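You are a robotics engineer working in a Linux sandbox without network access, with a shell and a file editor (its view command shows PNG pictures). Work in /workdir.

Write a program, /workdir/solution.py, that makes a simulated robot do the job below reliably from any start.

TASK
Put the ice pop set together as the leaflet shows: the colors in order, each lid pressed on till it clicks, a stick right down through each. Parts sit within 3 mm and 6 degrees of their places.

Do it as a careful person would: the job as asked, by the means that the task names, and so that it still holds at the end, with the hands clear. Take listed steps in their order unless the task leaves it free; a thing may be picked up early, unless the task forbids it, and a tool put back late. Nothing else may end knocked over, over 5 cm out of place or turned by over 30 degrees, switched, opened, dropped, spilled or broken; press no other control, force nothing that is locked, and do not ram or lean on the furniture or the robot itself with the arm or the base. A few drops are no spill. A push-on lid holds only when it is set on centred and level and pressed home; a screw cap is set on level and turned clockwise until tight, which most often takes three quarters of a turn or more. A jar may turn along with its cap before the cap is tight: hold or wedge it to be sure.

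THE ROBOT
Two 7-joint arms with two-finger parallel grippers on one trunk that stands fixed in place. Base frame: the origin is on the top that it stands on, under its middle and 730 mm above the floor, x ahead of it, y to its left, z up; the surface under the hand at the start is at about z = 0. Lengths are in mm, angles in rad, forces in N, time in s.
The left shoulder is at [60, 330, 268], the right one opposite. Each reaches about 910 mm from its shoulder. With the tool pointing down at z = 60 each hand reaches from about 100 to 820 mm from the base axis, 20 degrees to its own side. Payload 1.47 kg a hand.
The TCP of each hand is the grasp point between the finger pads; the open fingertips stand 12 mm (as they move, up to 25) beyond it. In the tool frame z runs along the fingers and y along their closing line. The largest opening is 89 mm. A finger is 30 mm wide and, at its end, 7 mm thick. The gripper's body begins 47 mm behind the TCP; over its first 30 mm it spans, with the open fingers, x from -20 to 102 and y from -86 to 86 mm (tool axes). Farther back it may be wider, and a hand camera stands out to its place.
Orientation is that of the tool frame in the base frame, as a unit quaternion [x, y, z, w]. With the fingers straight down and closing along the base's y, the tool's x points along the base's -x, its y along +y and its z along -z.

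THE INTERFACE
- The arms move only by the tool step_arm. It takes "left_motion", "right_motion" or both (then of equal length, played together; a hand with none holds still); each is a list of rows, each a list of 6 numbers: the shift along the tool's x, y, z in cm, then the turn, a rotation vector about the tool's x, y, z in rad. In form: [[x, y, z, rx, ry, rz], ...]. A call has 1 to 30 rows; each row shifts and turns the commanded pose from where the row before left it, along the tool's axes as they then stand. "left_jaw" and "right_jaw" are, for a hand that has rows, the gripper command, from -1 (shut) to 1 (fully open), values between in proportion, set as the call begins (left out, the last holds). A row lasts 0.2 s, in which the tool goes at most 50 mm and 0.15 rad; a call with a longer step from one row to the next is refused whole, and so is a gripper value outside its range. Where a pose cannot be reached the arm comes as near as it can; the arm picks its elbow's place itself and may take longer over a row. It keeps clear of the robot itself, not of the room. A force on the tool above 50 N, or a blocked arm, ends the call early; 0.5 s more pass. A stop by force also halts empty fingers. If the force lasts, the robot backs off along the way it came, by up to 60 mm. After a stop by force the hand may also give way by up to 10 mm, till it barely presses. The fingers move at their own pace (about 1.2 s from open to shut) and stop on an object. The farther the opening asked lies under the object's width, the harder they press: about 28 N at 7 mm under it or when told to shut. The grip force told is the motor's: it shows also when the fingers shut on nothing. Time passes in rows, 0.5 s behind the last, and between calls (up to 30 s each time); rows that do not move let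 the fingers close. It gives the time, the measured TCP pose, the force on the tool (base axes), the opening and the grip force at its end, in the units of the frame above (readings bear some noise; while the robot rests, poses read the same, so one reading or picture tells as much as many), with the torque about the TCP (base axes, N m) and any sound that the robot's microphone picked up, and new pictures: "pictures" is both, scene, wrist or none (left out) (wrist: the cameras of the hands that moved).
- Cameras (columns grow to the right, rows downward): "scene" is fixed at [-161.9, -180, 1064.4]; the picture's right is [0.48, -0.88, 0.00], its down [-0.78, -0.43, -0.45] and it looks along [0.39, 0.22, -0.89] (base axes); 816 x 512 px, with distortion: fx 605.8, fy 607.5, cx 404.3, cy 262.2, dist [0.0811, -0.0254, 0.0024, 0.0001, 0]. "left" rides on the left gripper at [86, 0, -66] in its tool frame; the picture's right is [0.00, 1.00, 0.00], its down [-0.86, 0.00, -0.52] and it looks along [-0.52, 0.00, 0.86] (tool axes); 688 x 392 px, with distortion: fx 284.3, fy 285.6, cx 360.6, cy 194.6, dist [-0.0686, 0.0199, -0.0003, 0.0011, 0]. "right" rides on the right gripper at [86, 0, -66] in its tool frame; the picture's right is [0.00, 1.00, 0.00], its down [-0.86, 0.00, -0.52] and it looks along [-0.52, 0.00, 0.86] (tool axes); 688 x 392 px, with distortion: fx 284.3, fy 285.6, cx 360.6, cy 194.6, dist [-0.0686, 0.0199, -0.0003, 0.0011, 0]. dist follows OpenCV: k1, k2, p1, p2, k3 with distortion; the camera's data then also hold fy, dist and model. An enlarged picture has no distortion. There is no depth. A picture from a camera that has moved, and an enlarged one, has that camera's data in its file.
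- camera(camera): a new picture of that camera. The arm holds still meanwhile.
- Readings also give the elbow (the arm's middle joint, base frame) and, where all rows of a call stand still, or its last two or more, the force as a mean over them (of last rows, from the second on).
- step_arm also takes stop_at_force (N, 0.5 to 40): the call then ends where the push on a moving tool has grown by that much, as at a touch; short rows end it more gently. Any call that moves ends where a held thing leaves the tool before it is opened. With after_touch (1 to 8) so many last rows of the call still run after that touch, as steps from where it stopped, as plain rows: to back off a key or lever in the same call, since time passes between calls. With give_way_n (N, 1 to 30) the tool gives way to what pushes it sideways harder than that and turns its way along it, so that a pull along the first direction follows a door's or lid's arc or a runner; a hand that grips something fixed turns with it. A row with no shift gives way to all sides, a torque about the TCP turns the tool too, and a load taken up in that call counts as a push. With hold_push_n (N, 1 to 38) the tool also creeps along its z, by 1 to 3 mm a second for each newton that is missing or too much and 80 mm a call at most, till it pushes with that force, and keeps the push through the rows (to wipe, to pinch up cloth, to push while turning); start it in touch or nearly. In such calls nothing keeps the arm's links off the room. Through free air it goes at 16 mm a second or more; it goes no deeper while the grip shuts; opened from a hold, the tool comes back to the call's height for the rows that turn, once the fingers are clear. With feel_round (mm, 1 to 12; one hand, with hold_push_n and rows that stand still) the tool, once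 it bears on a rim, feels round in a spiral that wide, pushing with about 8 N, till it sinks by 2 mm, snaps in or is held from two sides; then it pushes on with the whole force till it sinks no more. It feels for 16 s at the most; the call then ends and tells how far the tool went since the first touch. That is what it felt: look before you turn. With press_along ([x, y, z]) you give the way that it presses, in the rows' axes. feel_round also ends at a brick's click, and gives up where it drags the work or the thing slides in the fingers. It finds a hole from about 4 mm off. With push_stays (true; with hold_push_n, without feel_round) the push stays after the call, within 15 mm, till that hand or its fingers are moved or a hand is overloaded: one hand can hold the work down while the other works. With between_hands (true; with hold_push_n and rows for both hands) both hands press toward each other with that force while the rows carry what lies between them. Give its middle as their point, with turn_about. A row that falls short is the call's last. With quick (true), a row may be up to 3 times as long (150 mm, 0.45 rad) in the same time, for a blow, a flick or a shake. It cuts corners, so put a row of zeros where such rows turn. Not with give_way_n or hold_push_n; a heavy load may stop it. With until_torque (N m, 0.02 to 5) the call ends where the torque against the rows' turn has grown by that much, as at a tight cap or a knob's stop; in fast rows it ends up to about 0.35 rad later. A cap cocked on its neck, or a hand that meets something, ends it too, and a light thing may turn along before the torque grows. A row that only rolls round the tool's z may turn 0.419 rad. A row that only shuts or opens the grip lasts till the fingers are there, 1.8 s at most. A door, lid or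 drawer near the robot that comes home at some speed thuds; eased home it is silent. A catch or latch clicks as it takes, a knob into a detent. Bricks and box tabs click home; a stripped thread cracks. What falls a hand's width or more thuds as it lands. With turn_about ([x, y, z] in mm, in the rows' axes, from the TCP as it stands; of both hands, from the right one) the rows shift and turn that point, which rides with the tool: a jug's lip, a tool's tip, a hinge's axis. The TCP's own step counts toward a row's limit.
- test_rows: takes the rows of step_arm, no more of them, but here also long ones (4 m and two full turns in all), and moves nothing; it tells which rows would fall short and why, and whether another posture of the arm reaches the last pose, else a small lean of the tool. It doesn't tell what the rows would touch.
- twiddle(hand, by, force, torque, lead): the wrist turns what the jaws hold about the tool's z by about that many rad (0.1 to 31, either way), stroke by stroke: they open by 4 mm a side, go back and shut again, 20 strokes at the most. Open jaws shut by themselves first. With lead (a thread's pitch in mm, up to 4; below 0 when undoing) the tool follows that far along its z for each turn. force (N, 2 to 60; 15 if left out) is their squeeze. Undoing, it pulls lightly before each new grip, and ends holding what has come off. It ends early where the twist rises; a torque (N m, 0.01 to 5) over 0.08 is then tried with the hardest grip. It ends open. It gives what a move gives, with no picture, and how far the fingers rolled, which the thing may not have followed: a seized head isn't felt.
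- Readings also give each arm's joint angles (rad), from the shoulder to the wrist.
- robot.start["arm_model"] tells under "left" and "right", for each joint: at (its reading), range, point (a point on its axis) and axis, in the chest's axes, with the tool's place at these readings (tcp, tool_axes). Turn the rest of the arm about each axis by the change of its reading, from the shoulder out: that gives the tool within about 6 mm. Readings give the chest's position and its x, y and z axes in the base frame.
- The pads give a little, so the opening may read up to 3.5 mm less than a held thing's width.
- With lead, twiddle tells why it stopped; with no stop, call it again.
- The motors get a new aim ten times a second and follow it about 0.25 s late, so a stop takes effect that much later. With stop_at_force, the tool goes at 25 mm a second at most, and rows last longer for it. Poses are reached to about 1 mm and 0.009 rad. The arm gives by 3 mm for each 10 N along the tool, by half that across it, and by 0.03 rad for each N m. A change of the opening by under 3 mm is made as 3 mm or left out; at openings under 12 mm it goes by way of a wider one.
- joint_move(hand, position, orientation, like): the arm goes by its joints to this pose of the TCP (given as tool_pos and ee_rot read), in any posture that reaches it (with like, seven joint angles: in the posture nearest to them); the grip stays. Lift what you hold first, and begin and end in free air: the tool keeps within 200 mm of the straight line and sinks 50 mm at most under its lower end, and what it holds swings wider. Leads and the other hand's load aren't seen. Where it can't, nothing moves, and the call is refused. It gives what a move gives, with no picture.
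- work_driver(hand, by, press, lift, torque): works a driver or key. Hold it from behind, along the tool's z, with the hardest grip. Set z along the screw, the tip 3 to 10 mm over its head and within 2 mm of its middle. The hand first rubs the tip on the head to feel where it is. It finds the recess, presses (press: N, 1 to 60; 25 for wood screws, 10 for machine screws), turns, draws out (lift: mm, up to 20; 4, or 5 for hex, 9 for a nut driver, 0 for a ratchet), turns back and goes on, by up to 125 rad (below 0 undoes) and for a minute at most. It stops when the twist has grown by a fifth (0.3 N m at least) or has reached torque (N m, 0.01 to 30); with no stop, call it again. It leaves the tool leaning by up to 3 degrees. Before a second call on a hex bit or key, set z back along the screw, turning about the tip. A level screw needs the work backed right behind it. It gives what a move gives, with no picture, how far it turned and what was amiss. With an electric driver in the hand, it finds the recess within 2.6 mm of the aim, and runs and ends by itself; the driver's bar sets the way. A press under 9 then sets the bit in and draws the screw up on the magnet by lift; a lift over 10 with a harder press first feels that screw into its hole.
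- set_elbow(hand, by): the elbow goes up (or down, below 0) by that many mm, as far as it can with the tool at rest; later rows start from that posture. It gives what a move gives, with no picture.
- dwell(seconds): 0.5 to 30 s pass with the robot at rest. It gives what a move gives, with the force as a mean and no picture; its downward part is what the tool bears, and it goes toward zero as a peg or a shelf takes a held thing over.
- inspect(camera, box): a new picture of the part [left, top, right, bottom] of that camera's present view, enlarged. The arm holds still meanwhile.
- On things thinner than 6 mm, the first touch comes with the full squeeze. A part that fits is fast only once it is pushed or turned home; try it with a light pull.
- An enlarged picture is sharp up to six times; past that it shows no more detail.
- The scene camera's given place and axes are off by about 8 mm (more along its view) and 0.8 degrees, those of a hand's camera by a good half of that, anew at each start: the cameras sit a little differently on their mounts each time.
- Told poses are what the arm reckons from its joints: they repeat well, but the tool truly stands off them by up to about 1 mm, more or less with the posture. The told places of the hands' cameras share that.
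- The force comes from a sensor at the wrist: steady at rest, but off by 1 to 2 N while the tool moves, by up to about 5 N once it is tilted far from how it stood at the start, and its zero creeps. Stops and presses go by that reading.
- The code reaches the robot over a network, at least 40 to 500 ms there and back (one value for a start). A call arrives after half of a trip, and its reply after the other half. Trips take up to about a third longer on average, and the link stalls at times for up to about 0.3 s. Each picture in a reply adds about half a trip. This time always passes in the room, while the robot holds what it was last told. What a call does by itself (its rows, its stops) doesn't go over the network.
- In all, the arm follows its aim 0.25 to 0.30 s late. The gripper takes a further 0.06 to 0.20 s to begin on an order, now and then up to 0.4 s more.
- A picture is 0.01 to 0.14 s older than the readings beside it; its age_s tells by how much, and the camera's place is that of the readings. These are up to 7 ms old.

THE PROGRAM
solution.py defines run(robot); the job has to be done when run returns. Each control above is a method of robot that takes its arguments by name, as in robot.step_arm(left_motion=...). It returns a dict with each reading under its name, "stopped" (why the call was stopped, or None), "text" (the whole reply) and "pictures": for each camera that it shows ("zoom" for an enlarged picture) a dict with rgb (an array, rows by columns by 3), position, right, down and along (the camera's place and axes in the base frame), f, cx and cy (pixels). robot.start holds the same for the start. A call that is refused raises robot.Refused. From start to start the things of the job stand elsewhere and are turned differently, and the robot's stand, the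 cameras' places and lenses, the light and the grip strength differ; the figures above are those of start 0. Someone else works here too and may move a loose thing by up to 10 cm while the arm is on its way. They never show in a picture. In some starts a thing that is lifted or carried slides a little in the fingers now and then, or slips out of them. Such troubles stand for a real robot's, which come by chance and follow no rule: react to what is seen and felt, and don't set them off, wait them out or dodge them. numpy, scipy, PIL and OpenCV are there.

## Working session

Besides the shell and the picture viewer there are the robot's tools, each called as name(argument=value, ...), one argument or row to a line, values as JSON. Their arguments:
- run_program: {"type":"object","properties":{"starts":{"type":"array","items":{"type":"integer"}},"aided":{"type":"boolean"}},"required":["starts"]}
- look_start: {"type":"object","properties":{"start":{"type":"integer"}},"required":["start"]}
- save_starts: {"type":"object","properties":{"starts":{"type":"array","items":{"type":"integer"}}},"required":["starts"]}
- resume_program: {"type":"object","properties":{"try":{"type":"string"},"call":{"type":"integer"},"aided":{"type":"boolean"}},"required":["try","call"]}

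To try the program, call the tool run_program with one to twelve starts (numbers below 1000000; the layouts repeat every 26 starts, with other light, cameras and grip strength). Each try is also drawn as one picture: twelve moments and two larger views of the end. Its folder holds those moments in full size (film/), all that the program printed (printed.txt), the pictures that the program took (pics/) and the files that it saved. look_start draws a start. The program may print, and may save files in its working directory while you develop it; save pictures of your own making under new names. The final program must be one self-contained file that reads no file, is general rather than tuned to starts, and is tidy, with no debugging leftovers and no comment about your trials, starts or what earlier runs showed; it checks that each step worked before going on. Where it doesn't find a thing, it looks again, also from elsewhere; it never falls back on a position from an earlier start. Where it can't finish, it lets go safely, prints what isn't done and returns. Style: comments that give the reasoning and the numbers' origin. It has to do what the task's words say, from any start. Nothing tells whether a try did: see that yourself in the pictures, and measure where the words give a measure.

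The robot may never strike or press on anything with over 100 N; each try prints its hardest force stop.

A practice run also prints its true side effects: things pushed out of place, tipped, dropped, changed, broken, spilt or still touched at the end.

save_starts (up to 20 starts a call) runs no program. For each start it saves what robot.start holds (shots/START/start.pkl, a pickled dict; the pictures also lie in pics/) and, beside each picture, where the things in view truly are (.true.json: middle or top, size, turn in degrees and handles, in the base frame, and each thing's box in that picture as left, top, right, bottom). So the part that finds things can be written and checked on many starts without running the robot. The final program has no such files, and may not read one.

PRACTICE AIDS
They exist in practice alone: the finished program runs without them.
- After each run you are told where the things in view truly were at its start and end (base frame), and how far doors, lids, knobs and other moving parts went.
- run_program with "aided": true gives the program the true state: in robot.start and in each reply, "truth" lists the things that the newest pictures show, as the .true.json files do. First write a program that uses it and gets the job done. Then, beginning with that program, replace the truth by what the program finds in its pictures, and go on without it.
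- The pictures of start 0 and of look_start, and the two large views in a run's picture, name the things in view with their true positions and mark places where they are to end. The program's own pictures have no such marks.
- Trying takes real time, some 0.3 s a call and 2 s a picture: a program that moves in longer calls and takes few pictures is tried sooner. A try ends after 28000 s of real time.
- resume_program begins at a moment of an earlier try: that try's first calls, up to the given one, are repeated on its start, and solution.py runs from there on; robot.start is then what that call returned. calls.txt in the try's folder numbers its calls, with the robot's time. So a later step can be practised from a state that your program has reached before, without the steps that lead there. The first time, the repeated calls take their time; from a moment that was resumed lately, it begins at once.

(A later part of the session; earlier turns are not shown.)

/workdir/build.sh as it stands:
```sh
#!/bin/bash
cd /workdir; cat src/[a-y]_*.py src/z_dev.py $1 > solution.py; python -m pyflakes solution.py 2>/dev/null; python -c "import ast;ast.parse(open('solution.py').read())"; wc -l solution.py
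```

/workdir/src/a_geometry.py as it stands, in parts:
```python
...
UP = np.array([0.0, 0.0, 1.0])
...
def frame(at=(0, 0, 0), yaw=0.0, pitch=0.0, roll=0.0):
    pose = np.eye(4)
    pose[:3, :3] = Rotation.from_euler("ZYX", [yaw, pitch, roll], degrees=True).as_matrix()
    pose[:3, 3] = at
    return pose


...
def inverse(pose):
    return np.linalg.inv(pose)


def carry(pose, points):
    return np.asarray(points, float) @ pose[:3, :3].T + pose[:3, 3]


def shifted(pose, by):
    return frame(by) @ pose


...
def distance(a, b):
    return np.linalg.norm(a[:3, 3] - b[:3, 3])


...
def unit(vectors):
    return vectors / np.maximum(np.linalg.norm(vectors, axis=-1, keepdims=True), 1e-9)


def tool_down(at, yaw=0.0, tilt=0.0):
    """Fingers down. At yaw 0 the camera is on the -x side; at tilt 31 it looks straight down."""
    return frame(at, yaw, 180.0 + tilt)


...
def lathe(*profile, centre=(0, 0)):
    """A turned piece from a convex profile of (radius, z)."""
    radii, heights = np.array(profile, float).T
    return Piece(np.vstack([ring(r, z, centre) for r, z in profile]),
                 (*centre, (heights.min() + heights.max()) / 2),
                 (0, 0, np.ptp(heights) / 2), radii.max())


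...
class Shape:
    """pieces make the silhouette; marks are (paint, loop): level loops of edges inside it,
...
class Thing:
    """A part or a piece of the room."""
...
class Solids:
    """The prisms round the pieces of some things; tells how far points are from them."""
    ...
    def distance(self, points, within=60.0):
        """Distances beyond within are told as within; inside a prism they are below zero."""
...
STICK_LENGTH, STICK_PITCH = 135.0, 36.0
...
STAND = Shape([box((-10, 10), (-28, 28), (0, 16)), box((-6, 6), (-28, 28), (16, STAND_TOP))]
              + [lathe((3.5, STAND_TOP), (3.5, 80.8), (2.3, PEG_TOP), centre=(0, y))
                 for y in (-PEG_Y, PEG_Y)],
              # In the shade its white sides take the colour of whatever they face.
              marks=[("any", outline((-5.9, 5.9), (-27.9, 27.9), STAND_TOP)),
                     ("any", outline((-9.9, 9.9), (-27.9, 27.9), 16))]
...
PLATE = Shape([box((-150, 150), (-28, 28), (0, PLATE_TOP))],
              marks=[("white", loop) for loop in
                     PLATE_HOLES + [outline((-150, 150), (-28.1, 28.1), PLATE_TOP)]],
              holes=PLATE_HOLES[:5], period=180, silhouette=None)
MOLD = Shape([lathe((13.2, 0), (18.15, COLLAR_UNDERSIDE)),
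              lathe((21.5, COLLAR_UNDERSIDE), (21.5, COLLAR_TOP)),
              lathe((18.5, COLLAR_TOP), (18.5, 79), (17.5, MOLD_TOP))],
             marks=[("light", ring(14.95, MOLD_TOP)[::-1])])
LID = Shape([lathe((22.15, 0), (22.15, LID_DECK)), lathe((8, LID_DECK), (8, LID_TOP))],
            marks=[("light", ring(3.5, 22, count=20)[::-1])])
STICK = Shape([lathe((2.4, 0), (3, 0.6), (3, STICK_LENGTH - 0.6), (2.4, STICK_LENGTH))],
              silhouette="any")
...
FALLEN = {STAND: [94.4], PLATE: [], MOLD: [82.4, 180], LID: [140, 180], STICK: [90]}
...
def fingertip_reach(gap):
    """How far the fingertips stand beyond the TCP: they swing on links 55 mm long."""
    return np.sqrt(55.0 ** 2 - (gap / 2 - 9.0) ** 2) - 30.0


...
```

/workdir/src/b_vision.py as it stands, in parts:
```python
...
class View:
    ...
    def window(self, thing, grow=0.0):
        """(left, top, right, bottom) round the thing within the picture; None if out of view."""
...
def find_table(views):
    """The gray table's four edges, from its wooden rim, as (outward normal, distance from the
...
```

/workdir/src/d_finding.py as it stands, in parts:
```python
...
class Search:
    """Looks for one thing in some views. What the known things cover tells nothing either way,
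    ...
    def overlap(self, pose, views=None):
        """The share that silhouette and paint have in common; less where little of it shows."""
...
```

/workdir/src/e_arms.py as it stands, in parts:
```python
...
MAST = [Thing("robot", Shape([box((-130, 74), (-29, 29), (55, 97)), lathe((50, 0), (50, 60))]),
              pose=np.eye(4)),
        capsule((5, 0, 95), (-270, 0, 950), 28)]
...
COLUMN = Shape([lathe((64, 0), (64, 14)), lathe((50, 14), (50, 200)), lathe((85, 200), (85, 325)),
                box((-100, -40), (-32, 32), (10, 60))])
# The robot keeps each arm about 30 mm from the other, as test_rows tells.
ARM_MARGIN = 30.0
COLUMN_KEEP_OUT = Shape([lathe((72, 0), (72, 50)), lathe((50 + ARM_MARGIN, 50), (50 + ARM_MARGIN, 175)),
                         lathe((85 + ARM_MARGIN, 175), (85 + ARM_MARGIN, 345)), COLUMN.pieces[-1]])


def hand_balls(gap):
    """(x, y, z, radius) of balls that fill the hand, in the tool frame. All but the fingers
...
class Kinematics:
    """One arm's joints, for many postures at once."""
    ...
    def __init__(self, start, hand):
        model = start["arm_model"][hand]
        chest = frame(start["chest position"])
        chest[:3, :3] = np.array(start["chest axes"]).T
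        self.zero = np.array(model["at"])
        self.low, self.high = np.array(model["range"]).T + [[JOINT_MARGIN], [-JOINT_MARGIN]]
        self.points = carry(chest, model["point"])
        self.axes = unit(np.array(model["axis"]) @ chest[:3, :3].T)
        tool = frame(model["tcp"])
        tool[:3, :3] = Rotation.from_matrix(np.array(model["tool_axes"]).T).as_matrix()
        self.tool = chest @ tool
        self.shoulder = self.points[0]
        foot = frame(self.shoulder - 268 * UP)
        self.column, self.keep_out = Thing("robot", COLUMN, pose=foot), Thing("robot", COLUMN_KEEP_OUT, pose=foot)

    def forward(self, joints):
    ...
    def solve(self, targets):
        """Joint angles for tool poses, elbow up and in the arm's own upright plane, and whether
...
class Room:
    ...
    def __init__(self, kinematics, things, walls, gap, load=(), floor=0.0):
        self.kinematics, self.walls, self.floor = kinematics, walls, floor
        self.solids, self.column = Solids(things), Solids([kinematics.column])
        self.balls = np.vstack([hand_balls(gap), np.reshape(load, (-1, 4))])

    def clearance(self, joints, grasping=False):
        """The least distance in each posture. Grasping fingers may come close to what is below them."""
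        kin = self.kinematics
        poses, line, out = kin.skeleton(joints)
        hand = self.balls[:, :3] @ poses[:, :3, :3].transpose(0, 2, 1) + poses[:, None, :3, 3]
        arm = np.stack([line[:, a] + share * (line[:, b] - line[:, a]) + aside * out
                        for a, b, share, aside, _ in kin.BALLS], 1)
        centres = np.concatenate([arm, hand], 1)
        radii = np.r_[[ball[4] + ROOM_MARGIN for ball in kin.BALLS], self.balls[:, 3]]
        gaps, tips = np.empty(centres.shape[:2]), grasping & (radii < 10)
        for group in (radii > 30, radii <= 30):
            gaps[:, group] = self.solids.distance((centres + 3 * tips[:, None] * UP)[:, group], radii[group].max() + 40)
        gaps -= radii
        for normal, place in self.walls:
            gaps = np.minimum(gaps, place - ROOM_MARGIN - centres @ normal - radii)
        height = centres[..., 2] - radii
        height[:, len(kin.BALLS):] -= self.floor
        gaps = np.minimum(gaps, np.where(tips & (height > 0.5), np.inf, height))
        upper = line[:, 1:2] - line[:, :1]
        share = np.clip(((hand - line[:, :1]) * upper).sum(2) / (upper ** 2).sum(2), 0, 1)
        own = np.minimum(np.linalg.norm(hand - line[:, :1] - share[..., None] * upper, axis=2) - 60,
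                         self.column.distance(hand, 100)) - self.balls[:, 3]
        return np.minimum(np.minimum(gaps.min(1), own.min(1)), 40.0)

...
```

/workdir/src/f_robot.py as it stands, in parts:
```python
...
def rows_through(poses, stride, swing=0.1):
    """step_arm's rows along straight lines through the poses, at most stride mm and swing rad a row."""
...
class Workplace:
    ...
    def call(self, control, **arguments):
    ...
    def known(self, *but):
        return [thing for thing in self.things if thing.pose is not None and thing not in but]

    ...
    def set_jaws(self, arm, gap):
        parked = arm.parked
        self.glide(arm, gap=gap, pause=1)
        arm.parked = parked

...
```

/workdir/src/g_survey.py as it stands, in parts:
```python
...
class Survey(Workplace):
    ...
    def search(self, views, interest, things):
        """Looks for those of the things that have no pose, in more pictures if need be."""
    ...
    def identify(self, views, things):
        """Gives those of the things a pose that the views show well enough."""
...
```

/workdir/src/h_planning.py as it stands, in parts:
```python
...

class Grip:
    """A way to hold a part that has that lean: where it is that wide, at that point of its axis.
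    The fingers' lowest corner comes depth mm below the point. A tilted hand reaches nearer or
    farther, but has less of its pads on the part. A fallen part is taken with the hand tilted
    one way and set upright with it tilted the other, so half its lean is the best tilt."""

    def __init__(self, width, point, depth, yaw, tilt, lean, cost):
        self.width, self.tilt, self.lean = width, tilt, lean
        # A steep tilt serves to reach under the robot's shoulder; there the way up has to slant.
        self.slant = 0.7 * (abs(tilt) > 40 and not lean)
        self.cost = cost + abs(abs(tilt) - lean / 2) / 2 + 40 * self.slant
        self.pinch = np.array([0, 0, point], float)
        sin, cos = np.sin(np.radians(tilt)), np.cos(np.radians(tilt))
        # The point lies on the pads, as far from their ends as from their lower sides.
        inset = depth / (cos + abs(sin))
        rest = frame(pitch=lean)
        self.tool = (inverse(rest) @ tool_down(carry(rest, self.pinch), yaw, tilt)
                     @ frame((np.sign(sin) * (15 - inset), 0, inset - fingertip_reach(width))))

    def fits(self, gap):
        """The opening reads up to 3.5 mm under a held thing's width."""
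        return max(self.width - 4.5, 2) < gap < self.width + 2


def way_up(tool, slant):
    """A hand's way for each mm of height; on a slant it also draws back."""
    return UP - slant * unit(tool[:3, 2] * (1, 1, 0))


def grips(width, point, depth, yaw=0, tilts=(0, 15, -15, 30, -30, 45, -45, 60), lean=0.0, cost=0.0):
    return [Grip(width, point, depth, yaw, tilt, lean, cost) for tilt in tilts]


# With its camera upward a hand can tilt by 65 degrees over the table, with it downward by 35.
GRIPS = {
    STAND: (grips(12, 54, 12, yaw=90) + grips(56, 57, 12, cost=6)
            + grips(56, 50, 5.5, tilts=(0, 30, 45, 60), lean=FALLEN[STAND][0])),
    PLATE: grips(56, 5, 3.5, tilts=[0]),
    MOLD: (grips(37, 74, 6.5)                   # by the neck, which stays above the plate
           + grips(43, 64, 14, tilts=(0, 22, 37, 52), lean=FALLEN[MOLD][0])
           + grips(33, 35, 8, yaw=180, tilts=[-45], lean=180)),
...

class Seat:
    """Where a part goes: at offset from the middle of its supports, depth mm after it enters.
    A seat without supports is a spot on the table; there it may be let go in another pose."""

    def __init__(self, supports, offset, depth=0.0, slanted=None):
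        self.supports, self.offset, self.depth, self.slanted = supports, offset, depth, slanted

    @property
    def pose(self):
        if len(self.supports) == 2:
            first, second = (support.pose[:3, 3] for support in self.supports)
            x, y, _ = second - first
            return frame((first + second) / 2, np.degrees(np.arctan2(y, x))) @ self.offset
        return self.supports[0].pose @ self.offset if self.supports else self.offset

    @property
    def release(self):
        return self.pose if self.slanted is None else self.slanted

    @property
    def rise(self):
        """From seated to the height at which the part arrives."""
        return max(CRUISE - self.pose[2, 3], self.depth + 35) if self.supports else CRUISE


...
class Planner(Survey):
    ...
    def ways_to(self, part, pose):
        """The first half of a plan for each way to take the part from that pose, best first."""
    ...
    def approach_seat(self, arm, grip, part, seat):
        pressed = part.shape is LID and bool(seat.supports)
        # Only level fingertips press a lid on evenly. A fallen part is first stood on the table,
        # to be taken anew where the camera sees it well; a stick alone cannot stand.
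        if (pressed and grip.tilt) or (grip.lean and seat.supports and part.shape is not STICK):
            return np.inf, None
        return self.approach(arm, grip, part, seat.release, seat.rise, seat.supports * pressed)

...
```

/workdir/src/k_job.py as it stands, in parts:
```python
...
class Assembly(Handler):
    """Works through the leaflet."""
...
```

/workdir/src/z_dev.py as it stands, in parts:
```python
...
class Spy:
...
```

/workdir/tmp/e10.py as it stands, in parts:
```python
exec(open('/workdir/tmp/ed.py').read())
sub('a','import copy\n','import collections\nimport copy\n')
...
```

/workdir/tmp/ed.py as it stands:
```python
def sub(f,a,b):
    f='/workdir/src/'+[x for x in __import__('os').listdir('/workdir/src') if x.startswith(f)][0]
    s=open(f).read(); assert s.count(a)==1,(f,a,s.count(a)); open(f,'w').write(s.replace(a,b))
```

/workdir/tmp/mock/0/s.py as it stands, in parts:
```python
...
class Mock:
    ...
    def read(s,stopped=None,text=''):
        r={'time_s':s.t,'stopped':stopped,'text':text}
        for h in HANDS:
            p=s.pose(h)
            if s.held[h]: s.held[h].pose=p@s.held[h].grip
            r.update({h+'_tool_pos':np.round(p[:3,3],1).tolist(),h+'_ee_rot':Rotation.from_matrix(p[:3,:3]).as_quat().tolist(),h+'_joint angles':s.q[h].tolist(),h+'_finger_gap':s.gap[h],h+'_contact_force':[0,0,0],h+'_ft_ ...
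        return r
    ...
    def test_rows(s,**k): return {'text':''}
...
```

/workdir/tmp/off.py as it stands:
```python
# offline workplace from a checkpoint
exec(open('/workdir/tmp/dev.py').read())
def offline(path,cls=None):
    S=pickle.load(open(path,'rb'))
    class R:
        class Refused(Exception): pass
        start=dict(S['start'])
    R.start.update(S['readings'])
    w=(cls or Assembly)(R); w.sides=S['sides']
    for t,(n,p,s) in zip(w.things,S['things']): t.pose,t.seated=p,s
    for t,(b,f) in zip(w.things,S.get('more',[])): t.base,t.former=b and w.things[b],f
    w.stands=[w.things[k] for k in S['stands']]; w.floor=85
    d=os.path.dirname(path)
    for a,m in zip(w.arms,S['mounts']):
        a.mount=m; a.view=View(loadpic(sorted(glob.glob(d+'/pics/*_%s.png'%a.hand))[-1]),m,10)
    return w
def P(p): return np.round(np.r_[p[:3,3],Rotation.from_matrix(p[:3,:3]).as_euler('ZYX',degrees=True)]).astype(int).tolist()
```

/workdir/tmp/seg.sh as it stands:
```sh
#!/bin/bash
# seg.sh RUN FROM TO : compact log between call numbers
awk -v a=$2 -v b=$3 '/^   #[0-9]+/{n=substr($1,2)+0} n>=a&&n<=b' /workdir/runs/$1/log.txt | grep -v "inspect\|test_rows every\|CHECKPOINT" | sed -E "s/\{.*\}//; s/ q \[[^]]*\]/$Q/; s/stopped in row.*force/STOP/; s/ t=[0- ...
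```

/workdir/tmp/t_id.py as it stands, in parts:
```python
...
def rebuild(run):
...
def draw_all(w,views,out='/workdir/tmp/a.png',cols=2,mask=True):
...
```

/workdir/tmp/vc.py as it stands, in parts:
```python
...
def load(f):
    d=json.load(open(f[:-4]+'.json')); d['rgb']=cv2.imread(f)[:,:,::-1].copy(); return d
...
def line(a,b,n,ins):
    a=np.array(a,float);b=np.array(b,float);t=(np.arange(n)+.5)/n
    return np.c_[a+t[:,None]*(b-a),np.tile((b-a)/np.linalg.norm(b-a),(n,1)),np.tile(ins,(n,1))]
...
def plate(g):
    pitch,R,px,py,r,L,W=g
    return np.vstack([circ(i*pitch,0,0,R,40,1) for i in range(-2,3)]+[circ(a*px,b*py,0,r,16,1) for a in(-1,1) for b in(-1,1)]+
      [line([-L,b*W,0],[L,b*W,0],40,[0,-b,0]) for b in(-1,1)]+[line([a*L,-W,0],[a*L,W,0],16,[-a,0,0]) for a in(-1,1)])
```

```bash
cd /workdir && cat > tmp/pr.py <<'E'
exec(open('/workdir/tmp/dev.py').read())
import re
out,start=pickle.load(open('runs/031_start14/probe.pkl','rb')); kin=Kinematics(start,'left')
D=[]
for gap,z,h,t,b,txt in out:
    m=re.search(r"\(row (\d): (.*?); short by ([\d.]+) mm and ([\d.]+) rad(.*)",txt)
    if not m or m.group(1)!='2' or 'body' not in m.group(2): continue
    p=shifted(b,(float(m.group(3)),0,0)); j,r=kin.solve(p)
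    B=hand_balls(gap); c=carry(p,B[:,:3]); d=Solids([kin.column]).distance(c,150)-B[:,3]; k=d.argmin()
    D.append((gap,z,h,t,30+float(m.group(3)),d[k],k,c[k,2],j[0,3],p,j[0]))
if __name__=='__main__':
  for gap in (28,72):
    for z in (40,70,130):
        for h in (0,35,60):
            print(gap,z,h,' '.join('|%d: r%d c%d b%d z%d'%(d[3],d[4],d[5],d[6],d[7]) for d in D if d[:3]==(gap,z,h)))
  print(len(hand_balls(28)),[(k,hand_balls(28)[k].round().astype(int).tolist()) for k in sorted({d[6] for d in D})])
E
python tmp/pr.py
```

```text
28 40 0 |0: r194 c34 b52 z106 |30: r131 c16 b52 z141 |45: r112 c24 b52 z148 |60: r113 c32 b8 z32 |-30: r106 c23 b0 z27
28 40 35 |30: r118 c13 b52 z141 |45: r121 c30 b36 z33 |60: r122 c33 b32 z32 |-30: r115 c24 b0 z27
28 40 60 |30: r118 c25 b53 z160 |45: r118 c29 b32 z27 |60: r119 c30 b28 z25 |-30: r118 c28 b0 z27
28 70 0 |0: r184 c19 b53 z168 |30: r119 c0 b53 z190 |45: r114 c2 b52 z178 |60: r113 c24 b52 z177 |-30: r111 c25 b49 z172 |-45: r113 c38 b24 z63
28 70 35 |30: r119 c3 b53 z190 |45: r121 c9 b52 z178 |60: r122 c30 b52 z177 |-30: r119 c28 b49 z172 |-45: r121 c38 b0 z63
28 70 60 |30: r118 c6 b53 z190 |45: r118 c10 b52 z178 |60: r119 c23 b52 z177 |-30: r118 c18 b49 z172 |-45: r118 c38 b0 z63
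28 130 0 |0: r175 c-19 b52 z197 |30: r129 c-20 b52 z231 |45: r102 c-20 b52 z238 |60: r103 c9 b52 z237 |-30: r99 c8 b49 z232 |-45: r102 c27 b24 z123
28 130 35 |0: r138 c-21 b52 z197 |30: r114 c-25 b52 z231 |45: r109 c-10 b52 z238 |60: r111 c14 b52 z237 |-30: r108 c12 b49 z232 |-45: r109 c26 b0 z123
28 130 60 |0: r126 c-22 b47 z218 |30: r106 c-16 b52 z231 |45: r106 c-9 b52 z238 |60: r108 c7 b52 z237 |-30: r106 c-8 b23 z206 |-45: r106 c8 b22 z176
72 40 0 |0: r194 c34 b52 z106 |30: r131 c16 b52 z141 |45: r99 c11 b52 z148 |60: r99 c32 b4 z29 |-30: r98 c28 b0 z33
72 40 35 |30: r125 c20 b52 z141 |45: r126 c32 b36 z37 |60: r126 c34 b28 z29 |-30: r125 c29 b0 z33
72 40 60 |30: r134 c30 b36 z33 |45: r135 c32 b32 z32 |60: r135 c32 b24 z22 |-30: r135 c30 b0 z33
72 70 0 |0: r184 c19 b53 z168 |30: r119 c0 b53 z190 |45: r99 c-2 b52 z178 |60: r99 c12 b52 z177 |-30: r98 c14 b49 z172 |-45: r99 c36 b0 z67
72 70 35 |30: r125 c6 b52 z171 |45: r126 c13 b52 z178 |60: r126 c33 b52 z177 |-30: r125 c33 b49 z172 |-45: r126 c37 b0 z67
72 70 60 |30: r135 c21 b52 z171 |45: r135 c24 b52 z178 |60: r135 c38 b52 z177 |-30: r135 c33 b49 z172 |-45: r135 c38 b0 z67
72 130 0 |0: r175 c-19 b52 z197 |30: r129 c-20 b52 z231 |45: r96 c-26 b52 z238 |60: r89 c-4 b52 z237 |-30: r88 c-2 b49 z232 |-45: r89 c23 b49 z219
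72 130 35 |0: r138 c-21 b52 z197 |30: r115 c-24 b52 z231 |45: r116 c-3 b52 z238 |60: r116 c19 b52 z237 |-30: r115 c18 b22 z187 |-45: r116 c27 b0 z127
72 130 60 |0: r129 c-21 b46 z196 |30: r124 c0 b52 z231 |45: r124 c8 b52 z238 |60: r124 c23 b52 z237 |-30: r124 c2 b22 z187 |-45: r124 c17 b22 z176
55 [(np.int64(0), [-12, -18, 21, 4]), (np.int64(4), [-4, -18, 21, 4]), (np.int64(8), [4, -18, 21, 4]), (np.int64(22), [0, -45, -66, 26]), (np.int64(23), [0, -34, -88, 36]), (np.int64(24), [-12, 18, 21, 4]), (np.int64(28), [-4, 18, 21, 4]), (np.int64(32), [4, 18, 21, 4]), (np.int64(36), [12, 18, 21, 4]), (np.int64(46), [0, 45, -66, 26]), (np.int64(47), [0, 34, -88, 36]), (np.int64(49), [-18, 0, -108, 44]), (np.int64(52), [86, 0, -67, 24]), (np.int64(53), [72, 0, -98, 22])]
```

```bash
cd /workdir && python tmp/sm.py 030_start8 | head -1 | cut -c300-900; grep -n "PLAN green lid" runs/030_start8/log.txt | cut -c1-150;  W=160 tmp/seg.sh 030_start8 486 496;  W=160 tmp/seg.sh 030_start8 523 560 | grep -v joint | head -40
```

```text
 met something on their way down to green lid] gL<-45~? [#507 left hand cannot get down to green lid] gL>-45~? [#521 right hand cannot get down to green lid] gL>-45~? [#531 right hand cannot get down to green lid] gL>45~? [#539 right hand cannot get down to green lid] gL<60~ gL> pL> i> i> i> i> i>
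672:PLAN green lid right tilt -30 width 16 cost 36.95 relay [129.7, -258.3, 41.6, 45.0, 30.0, -180.0] [170.0, 1.1, 41.6, 90.0, 30.0, 180.0]
686:PLAN green lid right tilt -30 width 16 cost 43.12 relay [129.3, -257.4, 41.6, 75.0, 30.0, -180.0] [170.6, -89.0, 41.6, 60.0, 30.0, 180.0]
699:PLAN green lid right tilt -30 width 16 cost 43.58 relay [130.3, -258.0, 41.6, 15.0, 30.0, 180.0] [170.0, -88.9, 41.6, 90.0, 30.0, 180.0]
712:PLAN green lid right tilt -45 width 16 cost 70.89 relay [132.6, -251.9, 40.8, 60.0, 45.0, -180.0] [175.0, 5.0, 40.8, 45.0, 45.0, 180.0]
730:PLAN green lid left tilt -45 width 16 cost 72.30 relay [133.9, -253.9, 40.8, 45.0, 45.0, -180.0] [171.8, -6.8, 40.8, -75.0, 45.0, 180.0]
749:PLAN green lid right tilt -45 width 16 cost 73.30 relay [127.7, -252.0, 40.8, 90.0, 45.0, -180.0] [171.8, 6.8, 40.8, 75.0, 45.0, 180.0]
768:PLAN green lid right tilt -45 width 16 cost 77.83 relay [135.7, -262.9, 40.8, -30.0, 45.0, 180.0] [170.0, -82.9, 40.8, 90.0, 45.0, 180.0]
783:PLAN green lid right tilt 45 width 16 cost 74.56 relay [135.4, -259.3, 40.8, 165.0, -45.0, -180.0] [252.9, 120.0, 40.8, -0.0, -45.0, 180.0]
796:PLAN green lid left tilt 60 width 16 cost 77.82 relay [135.2, -247.1, 38.0, -120.0, -60.0, 180.0] [358.9, 128.9, 38.0, -135.0, -60.0, -180.0]
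847:PLAN green lid right tilt 0 width 16 cost 1.16  [349.9, 119.8, 37.5, 60.0, -0.0, -180.0] [318.9, -185.4, 128.5, 90.4, -0.0, -180.0]

#486 step_ r [130.2 -257.7 139.8] F [-0.1 0.1 0.2] gap 32
vantage green lid [0 0 0] 0.85 15.84
#487 joint r [166.6 -192.5 138.2] F [-0.6 0 0.3] gap 32
measure green lid share 0.95 pose [129 -258.8 0.1 0 0 0] change [0 -0.8 0.1 0 0 0] <76>
#490 joint r [166.6 -193.7 138.5] F [-0.6 0.1 0.5] gap 32
#492 step_ r [139.1 -241.5 57.8] F [-0.4 0.1 0.2] gap 32
measure green lid share 0.74 pose [128.9 -258.9 0.2 0 0 0] change [-0.1 -0.1 0.2 0 0 0] <77>
#494 step_ r [132.6 -252.2 43] F [-0.6 0 0.3] gap 32
TROUBLE the fingers met something on their way down to the green lid
#495 step_ r [132.7 -251.9 43.1] F [-0.4 0.1 0.2] gap 32
#496 step_ r [132.7 -252.1 137.4] F [-0.4 0 0.3] gap 32
PLAN green lid left tilt -45 width 16 cost 72.30 relay [133.9 -253.9 40.8 45 45 -180] [171.8 -6.8 40.8 -75 45 180]


#523 step_ r [129.6 -184.6 138.4] F [-0.6 0 0.4] gap 32
#524 step_ r [129.6 -184.6 138.4] F [-0.5 0.1 0.5] gap 32
PLAN green lid right tilt -45 width 16 cost 77.83 relay [135.7 -262.9 40.8 -30 45 180] [170 -82.9 40.8 90 45 180]
#525 step_ r [129.6 -184.6 138.4] F [-0.5 0.1 0.5] gap 32
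vantage green lid [0 0 0] 0.85 15.84
measure green lid share 0.90 pose [128.6 -257.5 0.1 0 0 0] change [-1 1.9 0.1 0 0 0] <80>
test_rows right hand would fall short: row 1 2 (row 1: the arm would meet the robot's body; short by 58 mm and 0 rad; another posture of the arm reaches th
TROUBLE the right hand cannot get down to the green lid
#533 step_ r [193.6 -295.4 138.5] F [0 -0.2 0.1] gap 32
#534 step_ r [193.6 -295.4 138.5] F [0 -0.2 -0.1] gap 32
PLAN green lid right tilt 45 width 16 cost 74.56 relay [135.4 -259.3 40.8 165 -45 -180] [252.9 120 40.8 0 -45 180]
#535 step_ r [193.6 -295.4 138.5] F [0.1 -0.1 0.1] gap 32
vantage green lid [0 0 0] 0.85 26.76
measure green lid share 0.88 pose [129 -257.9 0 0 0 0] change [0.4 -0.4 0 0 0 0] <81>
test_rows right hand would fall short: row 1 (row 1: the arm would meet the robot's body; short by 37 mm and 0 rad; another posture of the arm reaches the l
TROUBLE the right hand cannot get down to the green lid
#541 step_ r [201.9 -277.5 138.2] F [0.1 0 0.2] gap 32
#542 step_ r [201.9 -277.5 138.2] F [0 0 0.4] gap 32
PLAN green lid left tilt 60 width 16 cost 77.82 relay [135.2 -247.1 38 -120 -60 180] [358.9 128.9 38 -135 -60 -180]
#543 step_ l [21.5 546.6 540.5] F [0.4 0.7 0.3] gap 31.6
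vantage green lid [0 0 0] 0.85 26.49
measure green lid share 0.95 pose [128.6 -257.6 0.1 0 0 0] change [-0.4 0.3 0.1 0 0 0] <82>
#553 step_ l [141.3 -235.3 55.4] F [0.4 0.5 0.1] gap 31.6
#554 step_ l [139.2 -236.8 55.4] F [0.3 0.5 0.2] gap 31.6
measure green lid share 0.90 pose [128.8 -257.9 0 0 0 0] change [0.2 -0.3 0 0 0 0] <83>
#556 step_ l [135.8 -246.2 38.4] F [0.3 0.5 0.1] gap 31.6
#557 step_ l [136 -246.1 38.6] F [0.1 0.5 0.7] gap 15.6
#558 step_ l [169.8 -185.1 138] F [0 0.6 0] gap 15.6
measure green lid share 0.55 pose [163.2 -196.7 99.3 0 -0.2 0.3] change [-0.3 0 -0.3 0 -0.4 0] <84>
measure green lid share 0.68 pose [163.4 -196.3 100.6 -0.2 -3.8 6.7] change [1.7 0 0.8 0 -7.7 0] <85>
measure green lid share 0.71 pose [163.4 -196.3 100.3 -0.3 -4.3 7.5] change [1.5 0 1.2 0 -8.6 0] <86>
```

```bash
cd /workdir && cat > tmp/main_p.py <<'E'
def run(robot):
    import re
    w=Assembly(Spy(robot)); arm=w.arms[0]; kin=arm.kinematics; out=[]
    def jm(arm,p): w.call('joint_move',hand=arm.hand,position=p[:3,3].tolist(),orientation=Rotation.from_matrix(p[:3,:3]).as_quat().tolist(),like=arm.kinematics.solve(p)[0][0].tolist())
    jm(w.arms[1],tool_down((400,-400,420),150)); jm(w.arms[1],tool_down((21,-546,540),80))
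    jm(arm,tool_down((300,0,300),90))
    foot=w.arms[1].kinematics.shoulder*(1,1,0)
    w.set_jaws(arm,28)
    def probe(tag,a,b):
        out.append((tag,a,b,robot.test_rows(left_motion=rows_through([arm.pose,a,b],np.inf,np.inf))['text']))
    for bearing,z,tilt in itertools.product((40,65),(40,70,100,130),(0,30,45,60,-30)):
        d=carry(frame(yaw=bearing),(1,0,0)); a=tool_down(foot+230*d+z*UP,bearing+(0 if tilt>=0 else 180),tilt)
        probe(('other',bearing,z,tilt),a,shifted(a,-200*d))
    for bearing,z,tilt in itertools.product((0,45,90),(40,80,120),(0,45,-30)):
        d=carry(frame(yaw=bearing),(1,0,0)); a=tool_down(200*d+z*UP,bearing+(0 if tilt>0 else 180),tilt)
        probe(('mast',bearing,z,tilt),a,shifted(a,-200*d))
    pickle.dump((out,{k:v for k,v in robot.start.items() if k!='pictures'},w.arms[1].joints),open('probe.pkl','wb'))
E
./build.sh tmp/main_p.py; cat > tmp/pr2.py <<'E'
exec(open('/workdir/tmp/dev.py').read())
import re
out,start,qo=pickle.load(open(sorted(glob.glob('runs/*/probe.pkl'))[-1],'rb')); kin=Kinematics(start,'left'); ko=Kinematics(start,'right')
last=None
for tag,a,b,txt in out:
    if tag[:3]!=last: print('\n',*tag[:3],end=' '); last=tag[:3]
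    m=re.search(r"\(row (\d): (.*?); short by ([\d.]+) mm and ([\d.]+) rad(.*)",txt)
    if not m or m.group(1)!='2' or 'meet' not in m.group(2): print('|%d:'%tag[3],(m.group(1)+m.group(2)[:12]) if m else 'ok',end=' '); continue
    p=shifted(b,float(m.group(3))*unit((a-b)[:3,3]))
    B=hand_balls(28); c=carry(p,B[:,:3]); d=Solids([ko.keep_out] if tag[0]=='other' else MAST).distance(c,150)-B[:,3]; k=d.argmin()
    print('|%d: r%d c%d b%d z%d'%(tag[3],float(m.group(3))+30*(tag[0]=='other'),d[k],k,c[k,2]),end=' ')
E
```

```text
2295 solution.py
```

run_program(
  starts=[14],
)

```text
start 14: the program ran to its end; ended at 23 s after 71 calls; force stops 0; side effects: none; picture: runs/032_start14/film.png
truly, at the start (base frame, mm): drip tray middle [303.0, 174.0, 9.0], turned 97.0 degrees; end stand middle [316.0, 400.0, 41.0], turned -141.0 degrees; end stand middle [97.0, 444.0, 41.0], turned 177.0 degrees; rack plate middle [445.0, 130.0, 5.0], turned -96.0 degrees; red pop mold middle [240.0, 544.0, 40.0], turned 123.0 degrees; wooden stick middle [449.0, -71.0, 73.0], turned -99.0 degrees; orange pop mold middle [97.0, 563.0, 40.0], turned 152.0 degrees; wooden stick middle [443.0, -106.0, 73.0], turned -99.0 degrees; yellow pop mold middle [511.0, 418.0, 40.0], turned 121.0 degrees; wooden stick middle [437.0, -142.0, 73.0], turned -99.0 degrees; green pop mold middle [395.0, 586.0, 40.0], turned -123.0 degrees; wooden stick middle [432.0, -177.0, 73.0], turned -99.0 degrees; purple pop mold middle [433.0, 508.0, 40.0], turned -136.0 degrees; wooden stick middle [426.0, -213.0, 73.0], turned -99.0 degrees; red mold lid middle [342.0, -118.0, 12.0], turned -93.0 degrees; orange mold lid middle [115.0, -131.0, 12.0], turned -169.0 degrees
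truly, at the end (base frame, mm): drip tray middle [303.0, 174.0, 9.0], turned 97.0 degrees; end stand middle [316.0, 400.0, 41.0], turned -141.0 degrees; end stand middle [97.0, 444.0, 41.0], turned 177.0 degrees; rack plate middle [445.0, 130.0, 5.0], turned -96.0 degrees; red pop mold middle [240.0, 544.0, 40.0], turned 123.0 degrees; wooden stick middle [449.0, -71.0, 73.0], turned -99.0 degrees; orange pop mold middle [97.0, 563.0, 40.0], turned 152.0 degrees; wooden stick middle [443.0, -106.0, 73.0], turned -99.0 degrees; yellow pop mold middle [511.0, 418.0, 40.0], turned 121.0 degrees; wooden stick middle [437.0, -142.0, 73.0], turned -99.0 degrees; green pop mold middle [395.0, 586.0, 40.0], turned -123.0 degrees; wooden stick middle [432.0, -177.0, 73.0], turned -99.0 degrees; purple pop mold middle [433.0, 508.0, 40.0], turned -136.0 degrees; wooden stick middle [426.0, -213.0, 73.0], turned -99.0 degrees; red mold lid middle [342.0, -118.0, 12.0], turned -93.0 degrees; orange mold lid middle [115.0, -131.0, 12.0], turned -169.0 degrees
```

```bash
cd /workdir && python tmp/pr2.py
```

```text
 other 40 40 |0: r176 c-14 b52 z106 |30: r119 c-25 b52 z141 |45: r108 c-9 b52 z148 |60: r110 c4 b52 z147 |-30: r102 c-2 b49 z142 
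 other 40 70 |0: r191 c-14 b53 z168 |30: r119 c-31 b53 z190 |45: r110 c-27 b52 z178 |60: r110 c-13 b52 z177 |-30: r107 c-13 b49 z172 
 other 40 100 |0: r192 c-16 b53 z198 |30: r119 c-50 b52 z201 |45: r105 c-47 b52 z208 |60: r103 c-20 b52 z207 |-30: r107 c-13 b49 z202 
 other 40 130 |0: r191 c-33 b52 z197 |30: r138 c-41 b52 z231 |45: r105 c-47 b52 z238 |60: r97 c-26 b52 z237 |-30: r94 c-26 b49 z232 
 other 65 40 |0: r173 c-17 b52 z106 |30: r114 c-30 b52 z141 |45: r102 c-15 b52 z148 |60: r103 c3 b52 z147 |-30: r96 c-6 b49 z142 
 other 65 70 |0: r173 c-17 b52 z137 |30: r121 c-29 b53 z190 |45: r103 c-27 b52 z178 |60: r103 c-20 b52 z177 |-30: r100 c-20 b49 z172 
 other 65 100 |0: r178 c-31 b53 z198 |30: r119 c-50 b52 z201 |45: r100 c-52 b52 z208 |60: r97 c-26 b52 z207 |-30: r100 c-20 b49 z202 
 other 65 130 |0: r174 c-46 b52 z197 |30: r118 c-61 b52 z231 |45: r92 c-60 b52 z238 |60: r92 c-31 b52 z237 |-30: r89 c-31 b49 z232 
 mast 0 40 |0: r69 c-21 b20 z63 |45: r81 c1 b15 z50 |-30: r77 c-2 b17 z50 
 mast 0 80 |0: r59 c-16 b16 z77 |45: r59 c-16 b16 z73 |-30: r56 c-16 b16 z80 
 mast 0 120 |0: r49 c-6 b49 z228 |45: r41 c-6 b12 z113 |-30: r42 c-5 b0 z107 
 mast 45 40 |0: r71 c-20 b45 z79 |45: r81 c6 b12 z33 |-30: r195 c98 b51 z208 
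 mast 45 80 |0: r64 c-9 b44 z103 |45: r59 c-19 b12 z73 |-30: r56 c-17 b25 z73 
 mast 45 120 |0: r56 c-4 b49 z228 |45: r41 c-6 b12 z113 |-30: r39 c-8 b24 z107 
 mast 90 40 |0: 1joint 4, 7 a |45: 1joint 2, 4 a |-30: 1joint 2, 4 a 
 mast 90 80 |0: 1joint 4, 7 a |45: 1the arm woul |-30: 1joint 2, 4 a 
 mast 90 120 |0: 1the arm woul |45: 1the arm woul |-30: 1joint 2, 4 a 
```

```bash
cd /workdir && python - <<'E'
exec(open('tmp/ed.py').read())
sub('e','''# The robot keeps each arm about 30 mm from the other, as test_rows tells.
ARM_MARGIN = 30.0
COLUMN_KEEP_OUT = Shape([lathe((72, 0), (72, 50)), lathe((50 + ARM_MARGIN, 50), (50 + ARM_MARGIN, 175)),
                         lathe((85 + ARM_MARGIN, 175), (85 + ARM_MARGIN, 345)), COLUMN.pieces[-1]])
''','''# The robot keeps a hand out of this much of its own column, as test_rows tells, and about 30 mm
# from the other arm.
GUARD = Shape([lathe((70, 0), (70, 112), centre=(14, 0)), lathe((66, 112), (66, 330), centre=(6, 0)),
               COLUMN.pieces[-1]])
ARM_MARGIN = 30.0
KEEP_OUT = Shape(GUARD.pieces + [lathe((85 + ARM_MARGIN, 185), (85 + ARM_MARGIN, 345))])
''')
sub('e','''        self.column, self.keep_out = Thing("robot", COLUMN, pose=foot), Thing("robot", COLUMN_KEEP_OUT, pose=foot)
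''','''        self.column, self.guard, self.keep_out = (Thing("robot", shape, pose=foot)
                                                  for shape in (COLUMN, GUARD, KEEP_OUT))
''')
sub('e','''        self.solids, self.column = Solids(things), Solids([kinematics.column])
        self.balls = np.vstack([hand_balls(gap), np.reshape(load, (-1, 4))])
''','''        self.solids, self.column, self.guard = Solids(things), Solids([kinematics.column]), Solids([kinematics.guard])
        self.balls = np.vstack([hand_balls(gap), np.reshape(load, (-1, 4))])
        self.loaded = np.arange(len(self.balls)) >= len(hand_balls(gap))
''')
sub('e','''        own = np.minimum(np.linalg.norm(hand - line[:, :1] - share[..., None] * upper, axis=2) - 60,
                         self.column.distance(hand, 100)) - self.balls[:, 3]
        return np.minimum(np.minimum(gaps.min(1), own.min(1)), 40.0)''','''        own = np.minimum(np.linalg.norm(hand - line[:, :1] - share[..., None] * upper, axis=2) - 60,
                         np.where(self.loaded, self.column.distance(hand, 100), self.guard.distance(hand, 100)))
        return np.minimum(np.minimum(gaps.min(1), (own - self.balls[:, 3]).min(1)), 40.0)''')
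s=open('src/h_planning.py').read()
a=s.index('class Grip:'); b=s.index('class Seat:')
s=s[:a]+'''class Grip:
    """A way to hold a part that has that lean: where it is that wide, at that point of it. The
    fingers' lowest corner comes depth mm below the point; with edge, their foremost corner comes
    that far beyond it instead. A tilted hand reaches nearer or farther, but has less of its pads
    on the part. A fallen part is taken with the hand tilted one way and set upright with it
    tilted the other, so half its lean is the best tilt."""

    def __init__(self, width, point, depth, tilt, yaw=0.0, lean=0.0, cost=0.0, edge=False):
        self.width, self.tilt, self.lean, self.edge = width, tilt, lean, edge
        self.pinch = np.r_[0.0, 0.0, point][-3:]
        # A steep tilt serves to reach under the robot's shoulder; there the way up has to slant.
        self.slant = 0.7 * (abs(tilt) > 40 and not lean)
        self.cost = cost + abs(abs(tilt) - lean / 2) / 2 + 40 * self.slant + 20 * edge
        sin, cos = np.sin(np.radians(tilt)), np.cos(np.radians(tilt))
        # The point lies on the pads, as far from their ends as from one of their sides.
        inset = depth / (cos + abs(sin))
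        rest = frame(pitch=lean)
        self.tool = (inverse(rest) @ tool_down(carry(rest, self.pinch), yaw, tilt)
                     @ frame((np.sign(-sin if edge else sin) * (15 - inset), 0, inset - fingertip_reach(width))))

    def fits(self, gap):
        """The opening reads up to 3.5 mm under a held thing's width."""
        return max(self.width - 4.5, 2) < gap < self.width + 2


def way_up(tool, slant):
    """A hand's way for each mm of height; on a slant it also draws back."""
    return UP - slant * unit(tool[:3, 2] * (1, 1, 0))


def grips(width, point, depth, tilts=(0, 15, -15, 30, -30, 45, 60), **how):
    return [Grip(width, point, depth, tilt, **how) for tilt in tilts]


# With its camera upward a hand can tilt by 65 degrees over the table, with it downward by 35.
GRIPS = {
    STAND: (grips(12, 54, 12, yaw=90) + grips(56, 57, 12, cost=6)
            + grips(12, (0, 20, 54), 9, (30, 45, 60), yaw=90, edge=True)
            + grips(12, (0, 20, 54), 9, (-30, -45), yaw=-90, edge=True)
            + grips(56, 57, 8, (30, -30, 45, -45, 60), edge=True)
            + grips(56, 50, 5.5, (0, 30, 45, 60), lean=FALLEN[STAND][0])),
    PLATE: grips(56, 5, 3.5, [0]),
    MOLD: (grips(37, 74, 6.5)                   # by the neck, which stays above the plate
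           + grips(43, 64, 8, (30, -30, 45, -45, 60), edge=True)
           + grips(43, 64, 14, (0, 22, 37, 52), lean=FALLEN[MOLD][0])
           + grips(33, 35, 8, [-45], yaw=180, lean=180)),
    LID: (grips(16, 18.5, 6)                    # by the chimney; the tips press on the deck
          + grips(44.3, 6, 9, (0, 65), lean=FALLEN[LID][0])
          + grips(44.3, 6, 9, (0, -35), yaw=180, lean=FALLEN[LID][0])
          + grips(44.3, 6, 7, [20], lean=180)),
    STICK: (grips(6, STICK_LENGTH - 15, 10, (0, 15, -15, 30, -30))
            + grips(6, STICK_LENGTH - 25, 2.2, (30, 45, 60), lean=90)
            + grips(6, STICK_LENGTH / 2, 2.2, (0, 30, 60), lean=90)),
}


'''+s[b:]
open('src/h_planning.py','w').write(s)
sub('h','''        # Only level fingertips press a lid on evenly. A fallen part is first stood on the table,
        # to be taken anew where the camera sees it well; a stick alone cannot stand.
        if (pressed and grip.tilt) or (grip.lean and seat.supports and part.shape is not STICK):
''','''        # Only level fingertips press a lid on evenly. A part in an awkward grip is first stood on
        # the table, to be taken anew where the camera sees it well; a stick alone cannot stand.
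        awkward = (grip.lean or grip.edge or grip.slant) and part.shape is not STICK
        if (pressed and grip.tilt) or (awkward and seat.supports):
''')
E
cat > tmp/t_near.py <<'E'
exec(open('/workdir/tmp/off.py').read())
w=offline('runs/029_start7/cp_065.pkl'); w.sides=[]
for t in w.things:
    if t is not w.board: t.pose=None
foot=w.arms[0].kinematics.shoulder*(1,1,0)
for part in (w.stands[0],w.molds[0],w.lids[0]):
    print(part.name)
    for bearing in (-90,-45,0,45,90):
        row=[]
        for r in (88,95,102,110,120,135,150,170):
            c=''
            for yaw in ((0,30,60,90) if part.shape is STAND else (0,)):
                part.pose=frame(carry(frame(foot,bearing),(r,0,0)),bearing+yaw); ways=w.ways_to(part,part.pose)
                c+='.' if not ways else 'e' if ways[0].grip.edge else str(abs(ways[0].grip.tilt)//15)
            row.append(c)
        print('  ',bearing,*row)
    part.pose=None
E
python tmp/t_near.py; python tmp/simplan.py 030_start11 030_start14 030_start8
```

```text
stand
   -90 eeee eeee 2e2e 2e22 2222 2222 2221 1111
   -45 eeee eeee eeee 2eee 2222 2222 2222 1111
   0 e.ee eeee eeee 2eee 2ee2 2222 2222 1211
   45 e.ee eeee eeee 2eee 2e22 2222 2222 2222
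   90 eeee eeee 2eee 2e22 2222 2222 2222 2222
red mold
   -90 e e 2 2 2 2 2 1
   -45 e e e 2 2 2 2 1
   0 e e e 2 2 2 2 2
   45 e e e 2 2 2 2 2
   90 e e 2 2 2 2 2 2
red lid
   -90 . 2 2 2 2 2 2 2
   -45 . . 4 2 2 2 2 1
   0 . . . 2 2 2 2 1
   45 . . . 2 2 2 2 2
   90 . 2 2 2 2 2 2 2
030_start11 a< a<-30~ a< rP> rM> oM< yM> gM<-30 pM< rL< oL> yL>-30~ yL< gL<-15~ gL< pL> i> i> i> i> i> (4s)
030_start14 a< oM<-15~ a<-30 rP> rM< oM< yM< gM< pM< rL< oL< yL< gL> pL> i> i> i> i> i> (1s)
030_start8 a> a< rP> rM> oM> yM<-30 gM< pM< rL> oL>-30~ oL< yL> gL<60~ gL> pL> i> i> i> i> i> (3s)
```

```bash
cd /workdir && python - <<'E'
exec(open('tmp/ed.py').read())
sub('h','''    """A way to hold a part that has that lean: where it is that wide, at that point of it. The
    fingers' lowest corner comes depth mm below the point; with edge, their foremost corner comes
    that far beyond it instead. A tilted hand reaches nearer or farther, but has less of its pads
    on the part. A fallen part is taken with the hand tilted one way and set upright with it
    tilted the other, so half its lean is the best tilt."""

    def __init__(self, width, point, depth, tilt, yaw=0.0, lean=0.0, cost=0.0, edge=False):
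        self.width, self.tilt, self.lean, self.edge = width, tilt, lean, edge
        self.pinch = np.r_[0.0, 0.0, point][-3:]
        # A steep tilt serves to reach under the robot's shoulder; there the way up has to slant.
        self.slant = 0.7 * (abs(tilt) > 40 and not lean)
        self.cost = cost + abs(abs(tilt) - lean / 2) / 2 + 40 * self.slant + 20 * edge
''','''    """A way to hold a part that has that lean: where it is that wide, at that point of it. The
    fingers' lowest corner comes depth mm below the point. A tilted hand reaches nearer or farther,
    but has less of its pads on the part. With shy, the point lies that share of the way over to
    their foremost corner, which keeps them back from a column that the part stands against.
    A fallen part is taken with the hand tilted one way and set upright with it tilted the other,
    so half its lean is the best tilt."""

    def __init__(self, width, point, depth, tilt, yaw=0.0, lean=0.0, cost=0.0, shy=0.0):
        self.width, self.tilt, self.lean = width, tilt, lean
        self.pinch = np.r_[0.0, 0.0, point][-3:]
        # These grips serve under the robot's shoulder, so their way up has to slant.
        self.slant = 0.7 * bool(shy or (abs(tilt) > 40 and not lean))
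        self.cost = cost + abs(abs(tilt) - lean / 2) / 2 + 40 * self.slant + 10 * shy
''')
sub('h','''        # The point lies on the pads, as far from their ends as from one of their sides.
        inset = depth / (cos + abs(sin))
''','''        # The point lies on the pads, as far from their ends as from one of their sides.
        inset = depth / (cos + abs(sin))
        across = np.sign(sin) * (15 - inset) * (1 - 2 * shy)
''')
sub('h','''frame((np.sign(-sin if edge else sin) * (15 - inset), 0, inset''','''frame((across, 0, inset''')
s=open('src/h_planning.py').read().replace('edge=True','shy=1'); open('src/h_planning.py','w').write(s)
sub('h','''          + grips(44.3, 6, 9, (0, 65), lean''','''          + grips(44.3, 10, 1.6, (30, -30), shy=0.5, cost=30)
          + grips(44.3, 6, 9, (0, 65), lean''')
sub('h','(grip.lean or grip.edge or grip.slant)','(grip.lean or grip.slant)')
E
sed -i "s/'e' if ways\[0\].grip.edge/'e' if ways[0].grip.slant and abs(ways[0].grip.tilt)<40/" tmp/t_near.py; python tmp/t_near.py | tail -12; grep -n "identif" runs/030_start10/log.txt | cut -c1-110 | grep -v "mold\|lid" | head -16; python tmp/t_id.py runs/030_start10 | head -6
```

```text
red mold
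   -90 e 2 2 2 2 2 2 1
   -45 3 3 2 2 2 2 2 1
   0 3 3 2 2 2 2 2 2
   45 3 3 2 2 2 2 2 2
   90 3 2 2 2 2 2 2 2
red lid
   -90 e 2 2 2 2 2 2 2
   -45 . e 4 2 2 2 2 1
   0 . e e 2 2 2 2 1
   45 . e e 2 2 2 2 2
   90 e 2 2 2 2 2 2 2
29:identify leaflet 0.78 0.45 [527.8, -155.4, 0.1, -3.4, 30.0, 0.0]
30:identify tray 0.82 0.40 [350.6, -147.1, 0.0, -90.1, -0.0, -0.0]
31:identify stick block 0.66 0.21 [426.6, -469.4, 0.0, 99.2, -0.0, -0.0]
32:not identified rack plate 0.30 [103.4, -115.8, 0.0, 87.6, 0.0, 0.0]
43:identify stand 0.61 0.55 [464.4, -70.6, 0.0, 33.7, 0.0, 0.0]
44:not identified stand 0.31 [123.5, 400.8, 0.0, 90.0, 0.0, 0.0]
45:not identified rack plate 0.30 [103.4, -115.8, 0.0, 87.6, 0.0, 0.0]
56:not identified rack plate 0.30 [103.4, -115.8, 0.0, 87.6, 0.0, 0.0]
67:not identified rack plate 0.24 [59.2, -102.6, 0.0, 60.0, 0.0, 0.0]
76:not identified rack plate 0.25 [59.2, -102.6, 0.0, 60.0, 0.0, 0.0]
83:not identified rack plate 0.25 [59.2, -102.6, 0.0, 60.0, 0.0, 0.0]
93:not identified rack plate 0.25 [59.2, -102.6, 0.0, 60.0, 0.0, 0.0]
111:not identified rack plate 0.25 [61.0, -102.9, 0.0, 60.0, 0.0, 0.0]
runs/030_start10 [(0, 750, True), (90, 483, True), (180, 83, True), (-90, 752, True)]
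identify leaflet 0.74 0.32 [530.1, -155.3, 0.1, -4.1, 30.0, -0.0]
identify tray 0.79 0.21 [353.6, -147.4, -0.0, -90.0, -0.0, -0.0]
identify stick block 0.66 0.31 [428.3, -470.7, 0.0, 99.1, -0.0, 0.0]
not identified rack plate 0.25 [61.0, -102.9, 0.0, 60.0, 0.0, 0.0]
identify red mold 0.69 0.25 [462.9, 13.1, 0.0, 0.0, 0.0, 0.0]Traceback (most recent call last):
  File "/workdir/tmp/t_id.py", line 25, in <module>
    w.identify(views,w.things); print(time.time()-t)
    ~~~~~~~~~~^^^^^^^^^^^^^^^^
  File "<string>", line 1480, in identify
  File "<string>", line 50, in note
  File "<string>", line 41, in log
BrokenPipeError: [Errno 32] Broken pipe
Exception ignored on flushing sys.stdout:
BrokenPipeError: [Errno 32] Broken pipe
```

```bash
cd /workdir && cat > tmp/t10.py <<'E'
__name__='x'
exec(open('tmp/t_id.py').read())
def note(*a): pass
w,views,S=rebuild('runs/030_start10'); w.sides=find_table(views); print(len(views))
w.identify(views[2:10],[w.board,w.tray,w.block])
w.plate.pose=frame((112,-112,0),-93)
for v in views: 
    s=Search([v],w.plate,w.known(w.plate),w.on_table); win=v.window(w.plate)
    print(np.round(v.eye), win and round(s.overlap(w.plate.pose),2),end=' | ')
sel=[v for v in views[2:10] if v.window(w.plate)]
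draw_all(w,sel[:6],mask=True)
E
python tmp/t10.py
```

```text
22
[293. 100. 427.] None | [ 347. -263.  426.] None | [371.  18. 477.] 0.14 | [226. -37. 477.] 0.19 | [457. 265. 477.] 0.04 | [414. -81. 477.] 0.19 | [ 20.  69. 477.] 0.36 | [471.  80. 477.] 0.03 | [ 436. -473.  476.] 0.2 | [ 265. -495.  476.] 0.23 | [320. 370. 477.] 0.0 | [ 155. -575.  477.] 0.06 | [ 22. -70. 478.] 0.42 | [ 427. -496.  477.] 0.16 | [460. 291. 478.] 0.15 | [ 547. -566.  478.] 0.19 | [ 21. 590. 477.] 0.0 | [  20. -591.  477.] 0.0 | [500. 330. 477.] None | [ 440. -550.  477.] None | [-35. -85. 477.] 0.45 | [-35.  84. 477.] 0.28 | 
```

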